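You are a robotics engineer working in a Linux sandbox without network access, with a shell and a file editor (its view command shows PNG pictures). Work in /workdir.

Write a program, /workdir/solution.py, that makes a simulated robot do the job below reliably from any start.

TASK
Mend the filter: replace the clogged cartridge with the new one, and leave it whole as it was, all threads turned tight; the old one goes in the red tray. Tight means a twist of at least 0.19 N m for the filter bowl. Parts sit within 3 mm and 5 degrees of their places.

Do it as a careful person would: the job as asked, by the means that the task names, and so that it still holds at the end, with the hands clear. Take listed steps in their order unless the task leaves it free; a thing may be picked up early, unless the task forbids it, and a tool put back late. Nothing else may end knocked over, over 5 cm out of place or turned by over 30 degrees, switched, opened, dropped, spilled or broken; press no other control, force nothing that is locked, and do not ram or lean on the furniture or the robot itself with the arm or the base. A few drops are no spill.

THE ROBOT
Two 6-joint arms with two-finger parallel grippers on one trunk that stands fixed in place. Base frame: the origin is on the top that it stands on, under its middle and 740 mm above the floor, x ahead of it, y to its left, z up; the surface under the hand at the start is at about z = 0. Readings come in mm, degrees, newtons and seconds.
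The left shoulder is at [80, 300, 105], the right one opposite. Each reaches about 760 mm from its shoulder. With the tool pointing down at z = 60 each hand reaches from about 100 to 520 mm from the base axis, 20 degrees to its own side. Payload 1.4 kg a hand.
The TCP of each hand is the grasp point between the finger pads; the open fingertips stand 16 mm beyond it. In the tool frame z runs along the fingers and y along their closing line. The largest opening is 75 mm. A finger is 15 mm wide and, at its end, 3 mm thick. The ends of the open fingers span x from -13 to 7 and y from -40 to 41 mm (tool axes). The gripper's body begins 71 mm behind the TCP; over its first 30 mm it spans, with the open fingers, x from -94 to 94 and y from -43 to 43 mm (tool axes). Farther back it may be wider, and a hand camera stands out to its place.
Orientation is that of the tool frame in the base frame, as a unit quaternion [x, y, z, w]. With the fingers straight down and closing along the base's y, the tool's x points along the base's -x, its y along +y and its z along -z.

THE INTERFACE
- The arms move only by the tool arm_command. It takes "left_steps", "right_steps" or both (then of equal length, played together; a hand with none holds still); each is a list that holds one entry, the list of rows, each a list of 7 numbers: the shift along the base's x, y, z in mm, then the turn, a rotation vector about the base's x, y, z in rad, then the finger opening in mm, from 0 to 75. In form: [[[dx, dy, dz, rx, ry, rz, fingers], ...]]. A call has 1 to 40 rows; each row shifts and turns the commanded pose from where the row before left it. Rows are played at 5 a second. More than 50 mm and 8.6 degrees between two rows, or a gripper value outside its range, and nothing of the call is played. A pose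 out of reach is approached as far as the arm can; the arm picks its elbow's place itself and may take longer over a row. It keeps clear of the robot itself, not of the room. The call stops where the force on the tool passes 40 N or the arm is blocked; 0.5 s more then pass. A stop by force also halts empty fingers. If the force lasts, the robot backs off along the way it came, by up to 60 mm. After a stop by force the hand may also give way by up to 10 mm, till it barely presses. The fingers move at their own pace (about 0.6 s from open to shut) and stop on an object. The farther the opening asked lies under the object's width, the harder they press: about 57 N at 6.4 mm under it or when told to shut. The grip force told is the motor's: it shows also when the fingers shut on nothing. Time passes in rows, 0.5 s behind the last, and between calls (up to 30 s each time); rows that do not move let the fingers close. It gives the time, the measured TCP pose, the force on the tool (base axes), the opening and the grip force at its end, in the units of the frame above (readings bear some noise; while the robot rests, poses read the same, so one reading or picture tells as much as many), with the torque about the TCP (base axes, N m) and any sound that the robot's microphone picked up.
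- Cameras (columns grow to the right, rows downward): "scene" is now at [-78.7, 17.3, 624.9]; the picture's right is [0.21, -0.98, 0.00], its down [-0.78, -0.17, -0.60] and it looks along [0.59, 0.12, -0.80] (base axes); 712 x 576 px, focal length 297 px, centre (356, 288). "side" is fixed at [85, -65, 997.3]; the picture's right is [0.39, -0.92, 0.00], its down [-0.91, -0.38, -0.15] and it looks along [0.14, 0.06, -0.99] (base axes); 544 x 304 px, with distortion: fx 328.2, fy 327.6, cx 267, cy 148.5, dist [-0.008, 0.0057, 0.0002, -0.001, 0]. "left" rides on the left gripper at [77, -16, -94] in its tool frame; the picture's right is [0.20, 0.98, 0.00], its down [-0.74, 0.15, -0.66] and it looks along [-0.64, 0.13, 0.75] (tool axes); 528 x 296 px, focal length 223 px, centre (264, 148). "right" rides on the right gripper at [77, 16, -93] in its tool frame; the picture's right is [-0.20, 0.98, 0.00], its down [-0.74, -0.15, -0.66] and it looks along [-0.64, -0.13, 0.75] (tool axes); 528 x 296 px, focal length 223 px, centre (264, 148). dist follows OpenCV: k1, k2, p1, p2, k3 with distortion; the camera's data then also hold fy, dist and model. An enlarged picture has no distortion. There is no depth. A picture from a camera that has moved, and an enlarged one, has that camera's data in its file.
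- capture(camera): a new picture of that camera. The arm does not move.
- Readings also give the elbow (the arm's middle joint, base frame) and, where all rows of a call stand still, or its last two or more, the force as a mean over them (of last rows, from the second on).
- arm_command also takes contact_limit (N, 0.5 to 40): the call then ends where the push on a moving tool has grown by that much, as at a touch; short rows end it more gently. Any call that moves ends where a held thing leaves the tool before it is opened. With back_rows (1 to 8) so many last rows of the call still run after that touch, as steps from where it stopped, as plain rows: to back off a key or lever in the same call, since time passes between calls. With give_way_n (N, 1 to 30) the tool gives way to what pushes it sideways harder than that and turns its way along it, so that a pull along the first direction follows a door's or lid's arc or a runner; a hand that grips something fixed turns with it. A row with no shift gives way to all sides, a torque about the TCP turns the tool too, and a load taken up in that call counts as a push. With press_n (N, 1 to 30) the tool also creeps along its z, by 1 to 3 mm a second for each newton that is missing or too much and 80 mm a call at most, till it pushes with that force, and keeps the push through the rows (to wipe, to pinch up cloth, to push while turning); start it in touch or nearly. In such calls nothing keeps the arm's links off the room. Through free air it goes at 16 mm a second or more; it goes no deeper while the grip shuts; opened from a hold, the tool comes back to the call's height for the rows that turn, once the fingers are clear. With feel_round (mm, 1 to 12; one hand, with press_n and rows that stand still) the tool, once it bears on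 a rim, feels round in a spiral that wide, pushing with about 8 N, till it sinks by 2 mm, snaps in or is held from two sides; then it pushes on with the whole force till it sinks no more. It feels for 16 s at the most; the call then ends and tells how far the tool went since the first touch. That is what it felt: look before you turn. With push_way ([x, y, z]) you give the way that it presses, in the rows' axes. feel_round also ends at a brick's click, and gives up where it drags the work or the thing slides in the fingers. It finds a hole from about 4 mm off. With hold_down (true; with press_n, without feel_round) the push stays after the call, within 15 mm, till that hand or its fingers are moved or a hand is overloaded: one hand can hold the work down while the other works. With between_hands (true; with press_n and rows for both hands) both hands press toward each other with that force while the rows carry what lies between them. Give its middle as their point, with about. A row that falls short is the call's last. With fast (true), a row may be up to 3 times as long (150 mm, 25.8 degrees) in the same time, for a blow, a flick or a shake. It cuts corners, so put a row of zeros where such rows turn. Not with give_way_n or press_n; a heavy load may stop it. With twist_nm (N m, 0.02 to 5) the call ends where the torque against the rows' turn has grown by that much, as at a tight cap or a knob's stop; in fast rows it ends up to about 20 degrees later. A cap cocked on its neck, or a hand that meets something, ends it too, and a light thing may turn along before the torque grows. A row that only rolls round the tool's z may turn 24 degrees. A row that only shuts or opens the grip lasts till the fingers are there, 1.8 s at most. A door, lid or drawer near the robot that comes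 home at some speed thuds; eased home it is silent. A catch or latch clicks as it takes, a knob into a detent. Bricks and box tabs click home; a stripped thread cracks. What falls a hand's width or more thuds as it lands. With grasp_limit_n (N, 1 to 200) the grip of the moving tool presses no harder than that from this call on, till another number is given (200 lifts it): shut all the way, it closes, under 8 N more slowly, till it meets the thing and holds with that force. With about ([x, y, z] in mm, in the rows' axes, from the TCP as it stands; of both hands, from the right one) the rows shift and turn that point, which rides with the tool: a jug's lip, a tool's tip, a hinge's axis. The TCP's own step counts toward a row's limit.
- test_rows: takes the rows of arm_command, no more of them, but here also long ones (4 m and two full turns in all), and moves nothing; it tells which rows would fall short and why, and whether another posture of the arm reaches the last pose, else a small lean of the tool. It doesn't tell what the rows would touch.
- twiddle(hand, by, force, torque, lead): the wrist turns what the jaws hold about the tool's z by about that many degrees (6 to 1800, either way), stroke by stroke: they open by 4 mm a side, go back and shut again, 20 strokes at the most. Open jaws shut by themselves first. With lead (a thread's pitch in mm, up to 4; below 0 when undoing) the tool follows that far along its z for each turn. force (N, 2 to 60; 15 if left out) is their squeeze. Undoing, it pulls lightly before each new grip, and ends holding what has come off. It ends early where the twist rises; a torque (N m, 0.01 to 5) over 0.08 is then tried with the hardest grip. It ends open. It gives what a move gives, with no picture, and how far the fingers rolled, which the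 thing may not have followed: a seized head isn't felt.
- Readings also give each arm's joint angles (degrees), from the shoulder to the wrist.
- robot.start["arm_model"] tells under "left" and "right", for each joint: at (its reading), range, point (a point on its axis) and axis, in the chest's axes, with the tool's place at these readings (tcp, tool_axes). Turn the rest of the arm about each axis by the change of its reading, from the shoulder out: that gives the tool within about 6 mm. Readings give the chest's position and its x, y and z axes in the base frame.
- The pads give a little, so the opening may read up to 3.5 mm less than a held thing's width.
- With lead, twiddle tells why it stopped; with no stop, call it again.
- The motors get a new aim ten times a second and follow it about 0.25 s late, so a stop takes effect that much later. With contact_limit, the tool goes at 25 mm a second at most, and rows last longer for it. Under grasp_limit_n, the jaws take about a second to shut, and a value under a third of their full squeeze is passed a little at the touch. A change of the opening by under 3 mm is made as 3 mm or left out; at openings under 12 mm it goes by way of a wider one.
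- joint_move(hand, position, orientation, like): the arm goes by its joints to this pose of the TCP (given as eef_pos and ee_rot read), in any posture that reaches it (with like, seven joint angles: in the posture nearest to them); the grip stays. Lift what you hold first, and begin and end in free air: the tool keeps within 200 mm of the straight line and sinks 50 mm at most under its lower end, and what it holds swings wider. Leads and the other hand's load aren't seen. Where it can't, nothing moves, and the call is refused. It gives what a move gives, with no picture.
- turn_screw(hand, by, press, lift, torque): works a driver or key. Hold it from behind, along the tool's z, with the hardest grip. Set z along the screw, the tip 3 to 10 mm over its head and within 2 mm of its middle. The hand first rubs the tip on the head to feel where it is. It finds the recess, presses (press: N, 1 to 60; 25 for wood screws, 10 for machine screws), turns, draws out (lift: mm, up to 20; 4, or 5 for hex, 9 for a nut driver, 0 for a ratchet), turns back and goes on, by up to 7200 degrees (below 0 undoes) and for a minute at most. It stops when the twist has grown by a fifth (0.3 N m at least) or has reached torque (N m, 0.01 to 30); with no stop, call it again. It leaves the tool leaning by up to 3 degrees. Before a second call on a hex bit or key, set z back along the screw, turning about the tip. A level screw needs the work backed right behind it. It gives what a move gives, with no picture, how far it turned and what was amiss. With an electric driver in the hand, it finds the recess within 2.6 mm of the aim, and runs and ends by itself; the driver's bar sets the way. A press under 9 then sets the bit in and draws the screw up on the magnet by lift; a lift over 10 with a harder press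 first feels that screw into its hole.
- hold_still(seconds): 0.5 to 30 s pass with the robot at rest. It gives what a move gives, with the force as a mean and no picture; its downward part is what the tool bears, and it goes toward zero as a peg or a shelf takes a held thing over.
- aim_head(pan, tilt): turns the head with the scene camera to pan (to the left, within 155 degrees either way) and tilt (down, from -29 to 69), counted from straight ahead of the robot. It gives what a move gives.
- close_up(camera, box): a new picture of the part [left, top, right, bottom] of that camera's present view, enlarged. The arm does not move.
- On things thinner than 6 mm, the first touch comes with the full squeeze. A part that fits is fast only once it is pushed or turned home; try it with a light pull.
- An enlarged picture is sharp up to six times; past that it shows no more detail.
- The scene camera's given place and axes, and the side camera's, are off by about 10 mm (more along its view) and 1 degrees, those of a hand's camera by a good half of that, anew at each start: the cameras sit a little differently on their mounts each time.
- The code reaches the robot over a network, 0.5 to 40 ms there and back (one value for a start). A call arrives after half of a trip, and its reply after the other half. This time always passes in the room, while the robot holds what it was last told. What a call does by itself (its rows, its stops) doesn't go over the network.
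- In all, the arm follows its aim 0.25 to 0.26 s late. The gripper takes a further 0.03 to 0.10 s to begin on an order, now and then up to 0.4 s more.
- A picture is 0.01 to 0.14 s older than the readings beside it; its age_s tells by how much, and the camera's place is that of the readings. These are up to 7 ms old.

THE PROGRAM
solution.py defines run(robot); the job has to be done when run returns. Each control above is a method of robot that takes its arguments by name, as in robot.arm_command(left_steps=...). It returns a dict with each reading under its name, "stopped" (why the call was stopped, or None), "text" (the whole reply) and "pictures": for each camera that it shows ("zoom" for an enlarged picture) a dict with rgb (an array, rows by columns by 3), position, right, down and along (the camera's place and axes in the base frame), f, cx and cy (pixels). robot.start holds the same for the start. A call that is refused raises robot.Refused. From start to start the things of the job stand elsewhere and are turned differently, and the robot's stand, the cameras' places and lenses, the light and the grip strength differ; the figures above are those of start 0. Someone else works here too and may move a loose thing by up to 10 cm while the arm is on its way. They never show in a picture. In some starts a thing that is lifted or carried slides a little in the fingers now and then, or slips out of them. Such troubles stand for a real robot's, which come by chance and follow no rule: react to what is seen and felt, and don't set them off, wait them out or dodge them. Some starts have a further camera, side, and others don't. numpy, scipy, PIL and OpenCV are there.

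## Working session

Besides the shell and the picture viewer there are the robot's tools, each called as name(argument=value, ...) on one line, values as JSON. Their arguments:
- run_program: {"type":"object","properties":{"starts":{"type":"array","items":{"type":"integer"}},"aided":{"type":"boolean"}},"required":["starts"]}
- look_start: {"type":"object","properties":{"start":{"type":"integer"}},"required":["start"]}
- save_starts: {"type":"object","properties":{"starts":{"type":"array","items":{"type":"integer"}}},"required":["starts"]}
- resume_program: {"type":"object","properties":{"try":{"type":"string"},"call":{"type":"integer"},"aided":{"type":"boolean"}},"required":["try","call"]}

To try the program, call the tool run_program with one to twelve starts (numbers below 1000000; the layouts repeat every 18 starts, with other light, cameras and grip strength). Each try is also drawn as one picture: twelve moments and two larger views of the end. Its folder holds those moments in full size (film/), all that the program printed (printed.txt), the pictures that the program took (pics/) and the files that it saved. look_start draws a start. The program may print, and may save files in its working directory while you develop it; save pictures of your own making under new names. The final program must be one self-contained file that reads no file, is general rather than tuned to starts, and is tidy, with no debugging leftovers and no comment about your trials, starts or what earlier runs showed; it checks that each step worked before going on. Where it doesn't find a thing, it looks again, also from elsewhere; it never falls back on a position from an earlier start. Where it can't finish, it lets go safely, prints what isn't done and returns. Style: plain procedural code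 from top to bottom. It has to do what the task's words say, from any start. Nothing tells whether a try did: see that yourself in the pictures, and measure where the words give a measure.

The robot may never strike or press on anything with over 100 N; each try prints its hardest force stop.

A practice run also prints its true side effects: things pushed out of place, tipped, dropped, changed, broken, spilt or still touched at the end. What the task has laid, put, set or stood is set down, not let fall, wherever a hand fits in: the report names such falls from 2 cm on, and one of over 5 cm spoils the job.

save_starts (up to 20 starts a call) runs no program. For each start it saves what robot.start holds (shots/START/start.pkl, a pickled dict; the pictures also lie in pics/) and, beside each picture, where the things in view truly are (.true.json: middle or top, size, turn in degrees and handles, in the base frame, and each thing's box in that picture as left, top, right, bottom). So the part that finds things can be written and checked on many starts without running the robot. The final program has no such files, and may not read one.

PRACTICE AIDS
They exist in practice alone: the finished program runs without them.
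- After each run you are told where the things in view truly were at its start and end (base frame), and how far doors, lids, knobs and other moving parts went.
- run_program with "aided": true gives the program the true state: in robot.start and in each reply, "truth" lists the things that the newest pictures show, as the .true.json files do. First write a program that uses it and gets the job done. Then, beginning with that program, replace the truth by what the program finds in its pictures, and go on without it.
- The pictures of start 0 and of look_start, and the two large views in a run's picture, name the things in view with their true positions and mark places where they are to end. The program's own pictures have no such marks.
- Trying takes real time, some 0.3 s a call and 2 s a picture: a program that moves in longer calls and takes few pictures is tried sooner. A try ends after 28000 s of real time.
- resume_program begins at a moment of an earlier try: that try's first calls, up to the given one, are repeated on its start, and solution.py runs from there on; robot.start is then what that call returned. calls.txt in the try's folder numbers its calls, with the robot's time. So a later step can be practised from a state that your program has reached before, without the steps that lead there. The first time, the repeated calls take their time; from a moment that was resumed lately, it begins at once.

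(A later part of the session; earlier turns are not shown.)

```bash
cd /workdir; cat src/6_job.py | head -330
```

```text
# ---------------------------------------------------------------- picking up and setting down

DEPTH = {"bowl": 21, "cap": 5, "old": 19, "new": 19}  # how far from its end a part is gripped
SQUEEZE = {"bowl": 30, "cap": 50, "old": 30, "new": 25}
SWINGS = (0, 20, -20, 40, -40, 60, -60, 80, -80)


def span(part):
    return min(75, 2 * SIZE[part][0] + 26)


def base_of(part):
    """The cap and the old cartridge move as one until they are pulled apart."""
    return S[part]["holder"] if S[part]["holder"] in PARTS else part


def upright(part):
    return place(part)[2, 2] > 0.7


def pinch_pose(point, heading, lean):
    axes = tool_axes(heading, lean)
    return frame(point - PINCH * axes[:, 2], axes)


def grip_pose(part, heading, lean):
    """A standing part is taken by its upper end, a lying one by its foot with the camera over its top."""
    pose = place(part)
    if abs(pose[2, 2]) < 0.7:
        heading = np.degrees(np.arctan2(-pose[1, 2], -pose[0, 2]))
    return pinch_pose(carry(pose, UP * (SIZE[part][1] - DEPTH[part] if upright(part) else DEPTH[part])), heading, lean)


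def hover_height(part):
    return DEPTH[part] + 24


def plan_grip(part, rise, hands, goal=None):
    """The hand, heading and lean at which to take a part: upright as may be, rather with the first hand,
    and so that it can be brought to the goal, which is a spot and a height over it."""
    without = PARTS if "head" in holders(part) else riders(base_of(part))
    leans = range(10 if abs(place(part)[2, 2]) > 0.7 else 1, 38, 3)
    for lean, hand in sorted(itertools.product(leans, hands), key=lambda pair: pair[0] + 10 * hands.index(pair[1])):
        for swing in SWINGS:
            heading = bearing(hand, place(part)[:3, 3]) + swing
            pose = grip_pose(part, heading, lean)
            if possible(hand, pose, max(rise, hover_height(part)) + 5, without, span(part)):
                if goal is None or plan_release(hand, part, inverse(pose) @ place(part), *goal, 15) is not None:
                    return hand, heading, lean
                break
    raise Trouble("the %s is out of reach" % NAMES[part])


def pick(part, rise, hands, goal=None):
    base = base_of(part)
    hand, heading, lean = plan_grip(part, rise, hands, goal)
    rest(other(hand))
    set_fingers(hand, span(part))
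    travel(hand, above(grip_pose(part, heading, lean), hover_height(part)))
    look(hand)
    if not (look_on_head(hand, base) if S[base]["holder"] == "head" else look_at(hand, base)):
        raise Trouble("the %s is not where it was" % NAMES[base])
    pose = grip_pose(part, heading, lean)
    reach(hand, above(pose, hover_height(part) - 8), 3)
    reach(hand, above(pose, 4), 2)
    reach(hand, pose)
    set_fingers(hand, 0, SQUEEZE[part])
    if abs(width(hand) - 2 * SIZE[part][0] + 1) > 4:
        raise Trouble("the fingers missed the %s" % NAMES[part])
    take_in_hand(hand, base)
    glide(hand, above(pose, rise))
    return hand


def take_in_hand(hand, part):
    """The closing fingers have centred the part between them."""
    grip = inverse(place(hand)) @ place(part)
    grip[1, 3] = 0
    assume(part, frame(axes=aligning(grip[:3, 2], grip[:3, 2] * (1, 0, 1))) @ grip, hand, [2, 1, 2, 1.5, 2, 1.5])


def resting(part, axes, spot):
    """The pose, standing or lying, nearest to these axes at which a part rests on this spot."""
    axis = axes[:, 2]
    axes = aligning(axis, axis * ((0, 0, 1) if abs(axis[2]) > 0.7 else (1, 1, 0))) @ axes
    low = (carry(inverse(place(part)), rims(riders(part))) @ axes[2]).min()
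    return frame(spot - (*axes[:2, 2] * SIZE[part][1] / 2, low), axes)


def release_pose(part, grip, spot, heading):
    return resting(part, tool_axes(heading) @ grip[:3, :3], spot) @ inverse(grip)


def plan_release(hand, part, grip, spot, rise, spare=0):
    """A heading at which the hand can set the part down on this spot, or None."""
    without = PARTS if spot[2] > 50 else riders(part)
    for swing in SWINGS:
        heading = bearing(hand, spot) + swing
        if possible(hand, release_pose(part, grip, spot, heading), max(rise, hover_height(part)) + spare, without, span(part)):
            return heading
    return None


def grip_of(part):
    return inverse(place(S[part]["holder"])) @ place(part)


def hover_over(part, spot, rise):
    hand = S[part]["holder"]
    heading = plan_release(hand, part, grip_of(part), spot, rise)
    if heading is None:
        raise Trouble("the place for the %s is out of reach" % NAMES[part])
    rest(other(hand))
    travel(hand, above(release_pose(part, grip_of(part), spot, heading), rise))
    return heading


def let_go(part, holder, pose):
    hand = S[part]["holder"]
    set_fingers(hand, max(map(span, riders(part))))
    assume(part, inverse(place(holder)) @ pose, holder, [1.5, 1.5, 0.5, 0.5, 0.5, 2])
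    glide(hand, above(true_pose(hand, S[hand]["goal"]), hover_height(part)))
    look(hand)


def set_down(part, holder, spot):
    """Set a held part down on a spot of the board or the tray."""
    hand = S[part]["holder"]
    heading = hover_over(part, carry(place(holder), spot), 30)
    look(hand)
    if holder == "tray":
        if not fit(take_picture(hand), "tray", [[grip_of("tray")]], "board", [6, 6, 0.01, 0.05, 0.05, 4], enough=0.3):
            raise Trouble("the tray is not where it was")
    look_in_hand(hand, part)
    pose = release_pose(part, grip_of(part), carry(place(holder), spot), heading)
    reach(hand, above(pose, 9), 3)
    reach(hand, above(pose, 1), 2)
    press(hand, -3 * UP)
    press(hand, -1 * UP)
    middle = carry(place(part), SIZE[part][1] / 2 * UP)
    let_go(part, "board", resting(part, place(part)[:3, :3], np.r_[middle[:2], ground(middle)]))
    if not look_at(hand, part):
        raise Trouble("the %s did not stay where it was set" % NAMES[part])


def park(part):
    """Set a held part down on a free spot of the board, not hidden behind another."""
    hand, things = S[part]["holder"], posts()
    local = box(range(-100, 91, 15), range(-270, 271, 15), (BOARD_TOP,))
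    spots = carry(place("board"), local)
    free = np.array([room(spot[None], things) for spot in spots]) - SIZE[part][0]
    in_sight = np.array([room(np.linspace(spot, place("scene")[:3, 3], 30), things) for spot in spots]) > SIZE[part][0]
    out, way, apart = (np.linalg.norm((spots - point)[:, :2], axis=1)
                       for point in (S[hand]["points"][0], place(hand)[:3, 3], place(other(hand))[:3, 3]))
    free[(apart < 200) & holding(other(hand))] = 0
    for index in np.argsort(0.05 * np.abs(out - 290) + 0.03 * way - np.minimum(free, 45) - 20 * in_sight)[:80]:
        if free[index] > 8 and plan_release(hand, part, grip_of(part), spots[index], 30, 15) is not None:
            return set_down(part, "board", local[index])
    raise Trouble("there is no free spot for the %s" % NAMES[part])


# ---------------------------------------------------------------- both hands on one part

def ease(hand, pose):
    """How well the arm can take this pose and back away from it, clear of the things on the bench."""
    joints = joints_for(hand, pose)
    if margin(hand, joints) < 0:
        return -99
    clear = room(carry(pose, skin(hand, 75, load=False)), posts()) - 15
    return min(20, clear, leeway(hand, joints), leeway(hand, joints_for(hand, pose @ frame(-70 * UP), joints)))


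def plan_meeting(hand, end):
    """Where the hand is to hold out a free end, and the other hand's pose on that end."""
    side, helper, plans = np.sign(S[hand]["points"][0, 1]), other(hand), []
    mine, turns = inverse(end) @ place(hand), range(0, 360, 30)
    its = [pinch_pose(np.zeros(3), angle, 10) for angle in turns]
    near = carry(mine, skin(hand, width(hand), load=False))
    gaps = [np.linalg.norm(near[:, None] - carry(pose, skin(helper, 60, load=False)), axis=2).min() for pose in its]
    for ahead, toward, slope in itertools.product((230, 270, 310), (90, 115, 140), (90, 60)):
        offer = frame((ahead, -30 * side, 215), turn(UP, -toward * side) @ turn((0, 1, 0), slope))
        takes = [ease(helper, offer @ pose) for pose in its]
        for k, angle in enumerate(turns):
            pose = offer @ frame(axes=turn(UP, angle)) @ mine
            merits = np.minimum(ease(hand, pose), np.minimum(np.roll(takes, -k), gaps))
            plans.append((merits.max() + 0.01 * slope, pose, its[merits.argmax()]))
    merit, pose, grip = max(plans, key=lambda plan: plan[0])
    if merit < 2:
        raise Trouble("the hands cannot meet")
    return pose, grip


def meet(hand, part):
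    """Hold out the part's far end and let the other hand grip it."""
    base, helper = base_of(part), other(hand)
    look_in_hand(hand, base)
    top_free = part == "cap" and base == "old" or (inverse(place(part)) @ place(hand))[2, 3] < SIZE[part][1] / 2
    end = (np.eye(4) if top_free else flipped(part)) @ frame((SIZE[part][1] - DEPTH[part]) * UP)
    mine, its = plan_meeting(hand, place(part) @ end)
    rest(helper)
    travel(hand, mine)
    reach(hand, mine, 2)
    look_in_hand(hand, base)
    set_fingers(helper, 75)
    travel(helper, place(part) @ end @ its @ frame(-70 * UP))
    seen = 0
    for back, hunt in ((70, 40), (36, 16)):
        reach(helper, place(part) @ end @ its @ frame(-back * UP), 2.5)
        seen += observe(take_picture(helper, around(base, hunt)), riders(base), hunt, 0.4) >= 0.4
    if not seen:
        raise Trouble("the other hand does not see the %s" % NAMES[part])
    reach(helper, place(part) @ end @ its @ frame(-6 * UP), 2)
    reach(helper, place(part) @ end @ its)
    set_fingers(helper, 0, 50)
    if abs(width(helper) - 2 * SIZE[part][0] + 1) > 4:
        raise Trouble("the other hand missed the %s" % NAMES[part])


def back_off(hand, distance):
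    glide(hand, true_pose(hand, S[hand]["goal"]) @ frame(-distance * UP))


def pull_apart(hand, part):
    """The hand holds the cap or the old cartridge; the other hand takes this part off it."""
    helper, kept = other(hand), "cap" if part == "old" else "old"
    meet(hand, part)
    set_fingers(hand, 0, 50)
    axis = place("old")[:3, 2] * (1 if part == "cap" else -1)
    poses = {name: inverse(place(who)) @ place(name) for name, who in ((kept, hand), (part, helper))}
    gap = (place(helper) - place(hand))[:3, 3] @ axis
    for force in range(4, 35, 3):
        must(drive({who: [S[who]["goal"] + S[who]["lead"] + yielding(who, way * force * axis)]
                    for who, way in ((helper, 1), (hand, -1))}, 0.2))
        if (place(helper) - place(hand))[:3, 3] @ axis > gap + 16:
            break
    else:
        raise Trouble("the cap does not come off")
    for name, who in ((kept, hand), (part, helper)):
        assume(name, poses[name], who, [2, 1, 2, 2, 2, 2])
    for who in HANDS:
        back_off(who, 45)


def stand_up(part):
    """Pass a lying or overturned part to the other hand, which stands it on the board."""
    if part in ("old", "new") and place(part)[:2, 2] @ place(part)[:2, 3] > 0:
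        assume(part, grip_of(part) @ flipped(part), S[part]["holder"], [3, 3, 1, 2, 2, 4])
    hand = pick(part, 50, HANDS)
    meet(hand, part)
    set_fingers(hand, 75)
    take_in_hand(other(hand), part)
    back_off(hand, 55)
    park(part)


# ---------------------------------------------------------------- the bowl's thread

STROKE = 70  # the hand turns from this far on one side to as far on the other
SINK = 1.2  # how far the bowl goes along its thread in a stroke
PULL = 9  # how far the hand is told to rise while it unscrews; the soft arm makes a light pull of it
TIGHT = 0.4  # N m as read at the wrist, friction included


def turning_pose(hand, height, swing):
    centre = place("head")[:3, 3]
    return frame(centre + height * UP, tool_axes(bearing(hand, centre) + swing))


def swing_to(hand, height, swing, pace, **options):
    """Turn the upright hand about the filter's axis."""
    now = true_pose(hand, S[hand]["goal"])
    start = np.array([now[2, 3], turn_between(now, turning_pose(hand, height, 0))[2]])
    path = [S[hand]["goal"]]
    for between in np.linspace(start, (height, swing), int(abs(swing - start[1]) / 10) + 2)[1:]:
        path.append(joints_for(hand, turning_pose(hand, *between), path[-1]))
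    S[hand]["goal"] = path[-1]
    return drive({hand: np.array(path[1:]) + S[hand]["lead"]}, pace, **options)


def over_bowl(hand, height):
    """The most upright pose that the hand can take at this height over the filter."""
    centre = place("head")[:3, 3]
    poses = [pinch_pose(centre + height * UP, bearing(hand, centre), lean) for lean in range(45)]
    return next((pose for pose in poses if margin(hand, joints_for(hand, pose)) > 2), poses[-1])


def straddle():
    """Bring the better placed hand's open fingers down round the bowl. Gives the hand and its height."""
    _, hand, height = max((min(6, *(margin(hand, joints_for(hand, turning_pose(hand, height + 10, swing)))
                                    for swing in (-STROKE, 0, STROKE))) + 0.1 * height, hand, height)
                          for hand in HANDS for height in (84, 90, 96))
    rest(other(hand))
    set_fingers(hand, 75)
    travel(hand, over_bowl(hand, 175))
    if not (look(hand) and look_on_head(hand, "bowl")):
        raise Trouble("the bowl was not seen on the filter")
    reach(hand, over_bowl(hand, 158), 2)
    reach(hand, over_bowl(hand, 125), 2)
    reach(hand, turning_pose(hand, height + 5, 0), 2)
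    look(hand)
    return hand, height


def grip_bowl(hand, height, swing):
    must(swing_to(hand, height, swing, 1.25))
    reach(hand, turning_pose(hand, height, swing), 1.8)
    set_fingers(hand, 0, 35)
    if abs(width(hand) - 55) > 4:
        raise Trouble("the fingers missed the bowl")


def leave_bowl(hand, height):
    set_fingers(hand, 75)
    must(swing_to(hand, height + 5, 0, 1.25))
    glide(hand, over_bowl(hand, 125))
    glide(hand, over_bowl(hand, 175))
    look(hand)


def unscrew():
    """Turn the bowl back, pulling lightly, till it rises from its thread."""
    hand, height = straddle()
    for stroke in range(16):
        grip_bowl(hand, height, -STROKE)
        low = place(hand)[2, 3]
        must(swing_to(hand, low + PULL, -STROKE, 0.5))
        blocked = swing_to(hand, low + PULL, STROKE, 1.0 if stroke else 0.5, twist_nm=0.65)
        if blocked or place(hand)[2, 3] > low + SINK + 1.5:
```

```bash
cd /workdir; cat src/6_job.py | tail -n +331; cat src/5_find.py
```

```text
            pose = true_pose(hand, S[hand]["goal"])
            glide(hand, above(pose, low + PULL + 4 - pose[2, 3]))
            free = place(hand)[2, 3] > low + 6
            glide(hand, above(pose, low - pose[2, 3]))
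            if free:
                S["thread"] = "free"
                assume("bowl", frame(THREAD_START * UP), "head", [0.5, 0.5, 1, 0.5, 0.5, 2])
                return leave_bowl(hand, height)
        set_fingers(hand, 75)
    raise Trouble("the bowl does not come loose")


def twist(hand):
    return S["reply"][hand + "_wrist_torque"][2]


def tighten_on(hand, height):
    """Finish a stroke in small steps. Gives whether the bowl became tight."""
    swing = turn_between(place(hand), turning_pose(hand, height, 0))[2]
    while swing > -STROKE - 2:
        swing -= 3 if twist(hand) > 0.15 else 8
        must(swing_to(hand, height, swing, 0.5))
        if twist(hand) > TIGHT:
            take_reply(S["robot"].hold_still(seconds=0.5))
            if twist(hand) > TIGHT - 0.05:
                return True
    return False


def screw_down():
    """Gives whether the bowl went down its thread and became tight."""
    hand, height = straddle()
    S["thread"] = "started"
    for stroke in range(16):
        level = height + max(SINK, 5 - SINK * stroke)
        grip_bowl(hand, level, STROKE)
        if swing_to(hand, level - SINK, -STROKE, 0.8, twist_nm=0.17) and tighten_on(hand, level - SINK):
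            leave_bowl(hand, height)
            if not (look_on_head(hand, "bowl") and seated("bowl")):
                rest(hand)
                if not (look_on_head("scene", "bowl") and seated("bowl")):
                    return False
            S["thread"] = "tight"
            return True
        set_fingers(hand, 75)
    leave_bowl(hand, height)
    return False


# ---------------------------------------------------------------- fitting the parts

CLEAR = {"new": 20, "cap": 17, "bowl": 72}  # how far over its place a part is still free
PUSHES = {"new": (3, 7, 12), "cap": (3, 7, 12, 17, 22, 27), "bowl": (3, 5)}


def seated(part, height=None):
    if S[part]["holder"] != "head":
        return False
    pose, slack = grip_of(part), 4.5 if part == "bowl" else 2.8
    return np.linalg.norm(pose[:3, 3] - (height or SEAT[part]) * UP) < slack and pose[2, 2] > np.cos(np.radians(1.6 * slack))


def dipped(pose, ahead, height, tilt):
    """The hand's pose with the cap moved ahead and up from its place and its near rim dipped."""
    foot, across = (pose @ grip_of("cap"))[:3, 3], pose[:3, 1]
    return frame(foot + ahead * np.cross(across, UP) + height * UP, turn(across, -tilt)) @ frame(-foot) @ pose


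def hook_on(hand, pose):
    """The cap has hardly any play, so it is put on aslant, which centres the cartridge in it, and then
    straightened. Gives whether it went over the cartridge."""
    reach(hand, dipped(pose, -0.5, CLEAR["cap"] + 4, 21), 1.5)
    reach(hand, dipped(pose, -0.5, CLEAR["cap"], 21), 0.8)
    for ahead, tilt in ((-0.5, 21), (2.5, 21), (2.5, 0)):
        glide(hand, dipped(pose, ahead, -1, tilt), 0.25)
    left = place(hand)[2, 3] - pose[2, 3]
    if left < 6.2:
        reach(hand, above(pose, left - 0.5), 1.5)
    return left < 6.2


def lower_in(hand, part, pose):
    """Lower a held part straight toward its place. Gives whether nothing was in the way."""
    reach(hand, above(pose, CLEAR[part]), 1)
    for height in np.arange(CLEAR[part], 0, -16)[1:]:
        glide(hand, above(pose, height), 0.3)
        if place(hand)[2, 3] > pose[2, 3] + height + 6:
            return False
    return True


def press_home(hand, part, pose):
    glide(hand, pose, 0.2)
    for force in PUSHES[part]:
        press(hand, -force * UP)
    press(hand, -2 * UP)
    return place(hand)[2, 3] < pose[2, 3] + (2.8 if part == "cap" else 4)


def fit_part(part, height):
    if not upright(part):
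        stand_up(part)
    rise = CLEAR[part] + 8
    hand = pick(part, rise if S[part]["holder"] == "head" else 30, by_distance("tray")[::-1], (carry(place("head"), height * UP), rise))
    look_in_hand(hand, part)
    heading = hover_over(part, carry(place("head"), height * UP), rise)
    for miss in ((0, 0), (0, 0), (2, 0), (-1, 2), (-1, -2), (1, 2), (1, -2), (-2, 0)):
        look(hand)
        look_in_hand(hand, part)
        pose = release_pose(part, grip_of(part), carry(place("head"), (*miss, height)), heading)
        if (hook_on(hand, pose) if part == "cap" else lower_in(hand, part, pose)) and press_home(hand, part, pose):
            let_go(part, "head", frame(carry(place("head"), height * UP), aligning(place(part)[:3, 2], UP) @ place(part)[:3, :3]))
            if look_on_head(hand, part) and seated(part, height):
                return
            raise Trouble("the %s does not sit in its place" % NAMES[part])
        glide(hand, above(pose, rise))
    raise Trouble("the %s does not go in" % NAMES[part])


def by_distance(name):
    return sorted(HANDS, key=lambda hand: np.linalg.norm(S[hand]["points"][0] - place(name)[:3, 3]))


# ---------------------------------------------------------------- the job

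def cap_on_old():
    assume("cap", frame((SEAT["cap"] - SEAT["old"]) * UP), "old", [0.2, 0.2, 0.2, 0.3, 0.3, 0.01])


def survey():
    """Find the filter, the arms' errors, the tray and the new cartridge."""
    forget()
    for pan in (0, 25, -25):
        if find_filter():
            break
        S["robot"].aim_head(pan=pan, tilt=55)
        S["views"]["scene"] = take_picture("scene")
        forget()
    else:
        raise Trouble("the filter was not found")
    for part in ("bowl", "old"):
        assume(part, frame(SEAT[part] * UP), "head", [0.3, 0.3, 0.3, 0.3, 0.3, 2])
    cap_on_old()
    for hand in HANDS:
        rest(hand)
    for hand in HANDS:
        calibrate(hand)
    search("tray")
    search("new")


def lose(part):
    assume(part, frame((-900, 0, 0)), "board", np.ones(6))


def withdraw(hand):
    """Take the hand straight away from where it worked, as far as its joints allow."""
    S[hand].update(goal=S[hand]["joints"], lead=np.zeros(6))
    pose = place(hand)
    way = UP if pose[2, 2] < -0.75 else -pose[:3, 2]
    for distance in range(int(np.clip(220 - pose[2, 3], 0, 80)) if way is UP else 60, 5, -10):
        if leeway(hand, joints_for(hand, frame(distance * way) @ pose, S[hand]["joints"])) > 2.5:
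            return glide(hand, frame(distance * way) @ pose)


def empty_hands():
    for hand in sorted(HANDS, key=lambda hand: len(held_by(hand))):
        if not (held_by(hand) and holding(hand)):
            for part in held_by(hand):
                lose(base_of(part))
            if S[hand]["opening"] == 0:
                set_fingers(hand, 75)
        withdraw(hand)
    for part in PARTS:
        if part in S and S[part]["holder"] in HANDS:
            park(part)


def take_stock():
    """Put down what is held, get out of the way and see where everything is."""
    empty_hands()
    for hand in HANDS:
        rest(hand)
    if observe(take_picture("scene", around("board", 10)), riders("board"), enough=0.4) < 0.4 and not find_filter():
        raise Trouble("the filter was not found")
    search("tray")
    covered = S["thread"] != "free"
    for part in PARTS:
        holder = S[part]["holder"]
        if holder in PARTS or holder == "head" and covered:
            continue
        if not (look_on_head("scene", part) if holder == "head" else look_at("scene", part)):
            lose(part)
            search(part)
        covered = covered or S[part]["holder"] == "head"


def remove_bowl():
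    if S["thread"] != "free":
        unscrew()
    if S["bowl"]["holder"] == "head":
        hand = pick("bowl", CLEAR["bowl"] + 8, by_distance("tray")[::-1])
        look_in_hand(hand, "bowl")
        park("bowl")


def remove_cap():
    """The old cartridge may come out with the cap; then both hands pull them apart."""
    first, second = ("cap", "old") if upright("old") else ("old", "cap")
    in_filter = S["old"]["holder"] == "head"
    hand = pick(first, 45, by_distance("tray")[::-1 if first == "cap" else 1])
    assume("cap", inverse(place(hand)) @ place("cap"), hand, [2, 1, 2, 1.5, 2, 1.5])
    if not (in_filter and look_on_head(hand, "old", 0.6)):
        cap_on_old()
        pull_apart(hand, second)
    for hand in HANDS:
        if S["old"]["holder"] == hand:
            discard_old()
        if S["cap"]["holder"] == hand:
            park("cap")


def discarded():
    return S["old"]["holder"] == "board" and in_tray(carry(place("old"), SIZE["old"][1] / 2 * UP))


def discard_old():
    if S["old"]["holder"] not in HANDS:
        pick("old", 45, by_distance("tray"), (carry(place("tray"), TRAY_FLOOR * UP), 45))
    set_down("old", "tray", TRAY_FLOOR * UP)


def mend():
    """Do what is still to be done."""
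    if not (seated("new") and seated("cap")):
        remove_bowl()
    if S["cap"]["holder"] == "old":
        remove_cap()
    if not discarded():
        discard_old()
    for part in ("new", "cap"):
        if not seated(part):
            fit_part(part, SEAT[part])
    if S["thread"] == "free" and not seated("bowl", THREAD_START):
        fit_part("bowl", THREAD_START)
    if S["thread"] != "tight" and not screw_down():
        remove_bowl()
        raise Trouble("the bowl did not take its thread")


def not_done():
    if "new" not in S:
        return ["the whole job"]
    checks = {"the old cartridge in the tray": discarded(), "the new cartridge in its place": seated("new"),
              "the cap on it": seated("cap"), "the bowl screwed tight": S["thread"] == "tight"}
    return [words for words, done in checks.items() if not done]


def give_up():
    """Set down what is held; failing that, lower it till it touches. Then open and back away."""
    try:
        empty_hands()
    except (Trouble, S["robot"].Refused):
        for hand in filter(holding, HANDS):
            rows = [[0, 0, -8, 0, 0, 0, 0]] * 30
            take_reply(S["robot"].arm_command(**{hand + "_steps": [rows]}, contact_limit=8))
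            set_fingers(hand, 75)
            S["robot"].arm_command(**{hand + "_steps": [[[0, 0, 15, 0, 0, 0, 75]] * 4]})
    print("Not done: " + ", ".join(not_done() or ["the last check"]))


def run(robot):
    begin(robot)
    for _ in range(ATTEMPTS):
        try:
            if "new" in S:
                take_stock()
            else:
                survey()
            if not not_done():
                print("The filter is mended.")
                return
            mend()
        except (Trouble, robot.Refused) as trouble:
            print(trouble)
    give_up()


# ---------------------------------------------------------------- finding the filter and the tray

def blobs(picture, cue, level):
    _, _, stats, centres = cv2.connectedComponentsWithStats((cue_image(picture, cue, 1.0) > level).astype(np.uint8))
    return [centres[i] for i in np.argsort(-stats[:, 4]) if i and stats[i, 4] > 20]


def around(name, border):
    """Points that enclose a thing, for an enlarged picture."""
    points = carry(place(name), np.vstack([piece["points"] for piece in solids(name)]))
    return np.vstack([points + step for step in box(*[(-border, border)] * 3)])


def fit(picture, name, groups, holder, spread, pivot=None, hunt=24, enough=0.45):
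    """Fit a thing to the picture, starting from the best of each group of poses in its holder's frame,
    and keep the best fit. If the thing isn't there, all stays as it was."""
    before, results = dict(S), []
    for poses in groups:
        S.update(x=before["x"].copy(), P=before["P"].copy())
        scores = []
        for pose in poses:
            assume(name, pose, holder, spread, pivot)
            line = outline(picture, riders(name), 4)
            scores.append(-1 if line is None else best_shift(picture, line, hunt)[1])
        assume(name, poses[int(np.argmax(scores))], holder, spread, pivot)
        results.append((observe(picture, riders(name), hunt, enough), dict(S)))
    share, best = max(results, key=lambda result: result[0])
    S.clear()
    S.update(best if share >= enough else before)
    return share >= enough


def find_filter():
    picture = take_picture("scene")
    for pixel in blobs(picture, "blue", 0.12):
        point = on_plane(picture, pixel, 40)[0] * (1, 1, 0)
        if 120 < point[0] < 480 and abs(point[1]) < 300:
            poses = [frame(point, turn(UP, angle)) @ frame((44.5, 0, 0)) for angle in range(0, 360, 5)]
            assume("board", poses[0], None, np.zeros(6))
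            assume("head", frame((-44.5, 0, 0)), "board", [0.6, 0.6, 0.01, 0.01, 0.01, 0.4])
            if fit(picture, "board", [poses], None, [10, 10, 0.01, 0.05, 0.05, 4], point, 8, 0.3):
                observe(take_picture("scene", around("board", 10)), riders("board"), enough=0.4)
                return True
    return False


def find_tray(camera):
    picture = take_picture(camera)
    for pixel in blobs(picture, "red", 0.25):
        point = on_plane(picture, pixel, 30)[0]
        if 50 < point[0] < 550 and abs(point[1]) < 500:
            point[2] = min(ground(point), BOARD_TOP)
            poses = [inverse(place("board")) @ frame(point, turn(UP, angle)) for angle in range(0, 90, 10)]
            if fit(picture, "tray", [poses], "board", [10, 10, 0.01, 0.05, 0.05, 8], hunt=8):
                return True
    return False


def look(hand):
    """Set the arm's errors right by a picture of the filter and its board."""
    doubt("board", [0.1, 0.1, 0, 0, 0, 0.03])
    doubt("head", [0.15, 0.15, 0, 0, 0, 0.05])
    unsure = np.diag(S["P"])[SLOT[hand]][3:9].max() > 1
    hunt, enough = (60, 0.7) if unsure else (0, 0.55)
    return observe(take_picture(hand), ["head", "board"], hunt, enough) >= enough


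def look_from(hand, swing, back, height, lean):
    centre = place("head")[:3, 3]
    heading = bearing(hand, centre) + swing
    rest(other(hand))
    for more in range(0, 24, 3):
        pose = frame(centre + turn(UP, heading) @ (-back, 0, height), tool_axes(heading, lean + more))
        if leeway(hand, joints_for(hand, pose)) > 2.5:
            travel(hand, pose)
            return look(hand)
    return False


def calibrate(hand):
    if observe(take_picture(hand), [hand], hunt=14) < 0.5:
        raise Trouble("the fingers were not seen")
    seen = 0
    for view in ((0, 130, 170, 28), (45, 70, 190, 12), (-45, 70, 190, 12), (0, 70, 180, 10),
                 (25, 130, 200, 22), (-25, 130, 200, 22), (0, 100, 220, 16)):
        seen += look_from(hand, *view)
        if seen == 4:
            return
    raise Trouble("the filter was not seen from the hand")


# ---------------------------------------------------------------- finding the parts

def spins(part, pose):
    """The bowl's ribs may stand at any angle."""
    return [pose @ frame(axes=turn(UP, angle)) for angle in (range(0, 45, 4) if part == "bowl" else (0,))]


def masked_cue(picture, part):
    """The part's cue, blanked where the filter and the other parts are."""
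    names = [name for name in ("head",) + PARTS if name in S and name not in riders(part)]
    mask = np.zeros(picture["rgb"].shape[:2], np.uint8)
    for name, pose in zip(names, in_view(picture, names)):
        for piece in solids(name):
            cv2.fillConvexPoly(mask, cv2.convexHull(project(picture, carry(pose, piece["points"])).astype(np.int32)), 1)
    return np.where(mask, np.float32("nan"), cue_image(picture, SHAPES[part][0]["cue"], 1.2))


def stand_out(picture, image, part, middles, axis):
    """How well the outline of a part with this axis would suit the image at each of these places."""
    view = inverse(place(picture["camera"]))
    middles, axis = carry(view, middles), view[:3, :3] @ axis
    across = np.cross(axis, middles)
    across /= np.linalg.norm(across, axis=1, keepdims=True)
    basis = np.stack([across, np.cross(across, axis), -np.sign(middles @ axis)[:, None] * axis], axis=1)
    half = [(np.cos(a), np.sin(a), 1) for a in np.linspace(0, np.pi, 7)] + [(1, 0, z) for z in np.linspace(-0.7, 0.7, 5)]
    rim, size = np.vstack([half, np.negative(half)]), np.array(SIZE[part])[[0, 0, 1]] * (1, 1, 0.5)
    inside, outside = (sample(image, project(picture, middles[:, None] + rim * (size + border) @ basis)) for border in (-3.5, 3.5))
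    edges = np.nan_to_num((inside - outside) / (np.abs(inside - outside) + 0.04), nan=0.2)
    return (edges.mean(axis=1) + np.minimum(*np.split(edges, 2, axis=1)).mean(axis=1)) / 2


def likely_poses(picture, part):
    """For the best few places, the part's best standing and lying pose there, in the board's frame."""
    spots = carry(place("board"), box(range(-270, 191, 5), range(-400, 401, 5), (0,)))
    spots = spots[spots[:, 0] > 60]
    spots[:, 2] = ground(spots)
    ways = [np.eye(3)] + [turn(UP, angle) @ turn((0, 1, 0), 90) for angle in range(0, 180, 15)]
    radius, height = SIZE[part]
    lifts, image = [height / 2] + [radius] * 12, masked_cue(picture, part)
    scores = np.array([stand_out(picture, image, part, spots + lift * UP, way[:, 2]) for way, lift in zip(ways, lifts)])
    for _ in range(4):
        near = np.linalg.norm(spots - spots[scores.max(axis=0).argmax()], axis=1) < 45
        best = scores[:, near].max(axis=1)
        if best.max() < 0.2:
            return
        yield [inverse(place("board")) @ frame(spots[near][scores[k, near].argmax()] + lifts[k] * UP, ways[k]) @ frame(-height / 2 * UP)
               for k in (0, 1 + best[1:].argmax())]
        scores[:, near] = -1


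def look_at(camera, part, poses=None, enough=0.45):
    """Whether a loose part is about where it is thought to be, or at one of these poses on the board."""
    poses = poses or [inverse(place("board")) @ place(part)]
    points = np.vstack([carry(place("board") @ pose, lathe((SIZE[part][0] + 20, -20), np.add(SIZE[part], 20))) for pose in poses])
    middle = carry(poses[0], SIZE[part][1] / 2 * UP)
    groups = [spins(part, pose) for pose in poses]
    return fit(take_picture(camera, points), part, groups, "board", [6, 6, 0.5, 0.7, 0.7, 6], middle, 36, enough)


def look_on_head(camera, part, enough=0.4):
    """Whether a part stands on the filter's head, in its place or up to a centimetre over it."""
    groups = [spins(part, frame((SEAT[part] + rise) * UP)) for rise in (0, 4.5, 9)]
    points = carry(place("head") @ groups[0][0], lathe((SIZE[part][0] + 12, -10), np.add(SIZE[part], 20)))
    play = 1.5 if part == "bowl" else 0.6
    return fit(take_picture(camera, points), part, groups, "head", [play, play, 3, play, play, 4], None, 8, enough)


def look_in_hand(hand, part):
    """Find how the part sits in the fingers now: it may have slid or swung."""
    if not holding(hand):
        raise Trouble("the %s slipped out of the fingers" % NAMES[part])
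    grip, pivot, down = inverse(place(hand)) @ place(part), PINCH * UP, -place(hand)[2, :3] * (1, 0, 1)
    moved = [frame(pivot + slide * down, turn((0, 1, 0), swing)) @ frame(-pivot) @ grip
             for slide in (0, -4, 4, 8, 13) for swing in (0, -4, 4, -9, 9, -15, 15)]
    return fit(take_picture(hand, around(part, 12)), part, [[grip], moved], hand, [2, 0.7, 2.5, 1, 3, 2], pivot, 12, 0.4)


def find_part(camera, part):
    rival = {"old": "new", "new": "old"}.get(part)
    if (rival is None or S[rival]["holder"] != "head") and look_on_head(camera, part, 0.55):
        return True
    picture = take_picture(camera, around("board", 70) if camera == "scene" else None)
    for poses in likely_poses(picture, part):
        if part == "bowl" or len(riders(part)) > 1:
            poses += [pose @ flipped(part) for pose in poses]
        if look_at(camera, part, poses, 0.5):
            return True
    return False


def search(name):
    """Look for the tray or a part with the head camera, and then from each hand."""
    for camera in ("scene",) + HANDS:
        if camera == "scene":
            rest("left")
            rest("right")
        else:
            look_from(camera, 0, 200, 260, 10)
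        if find_tray(camera) if name == "tray" else find_part(camera, name):
            return
    raise Trouble("the %s was not found" % NAMES[name])
```

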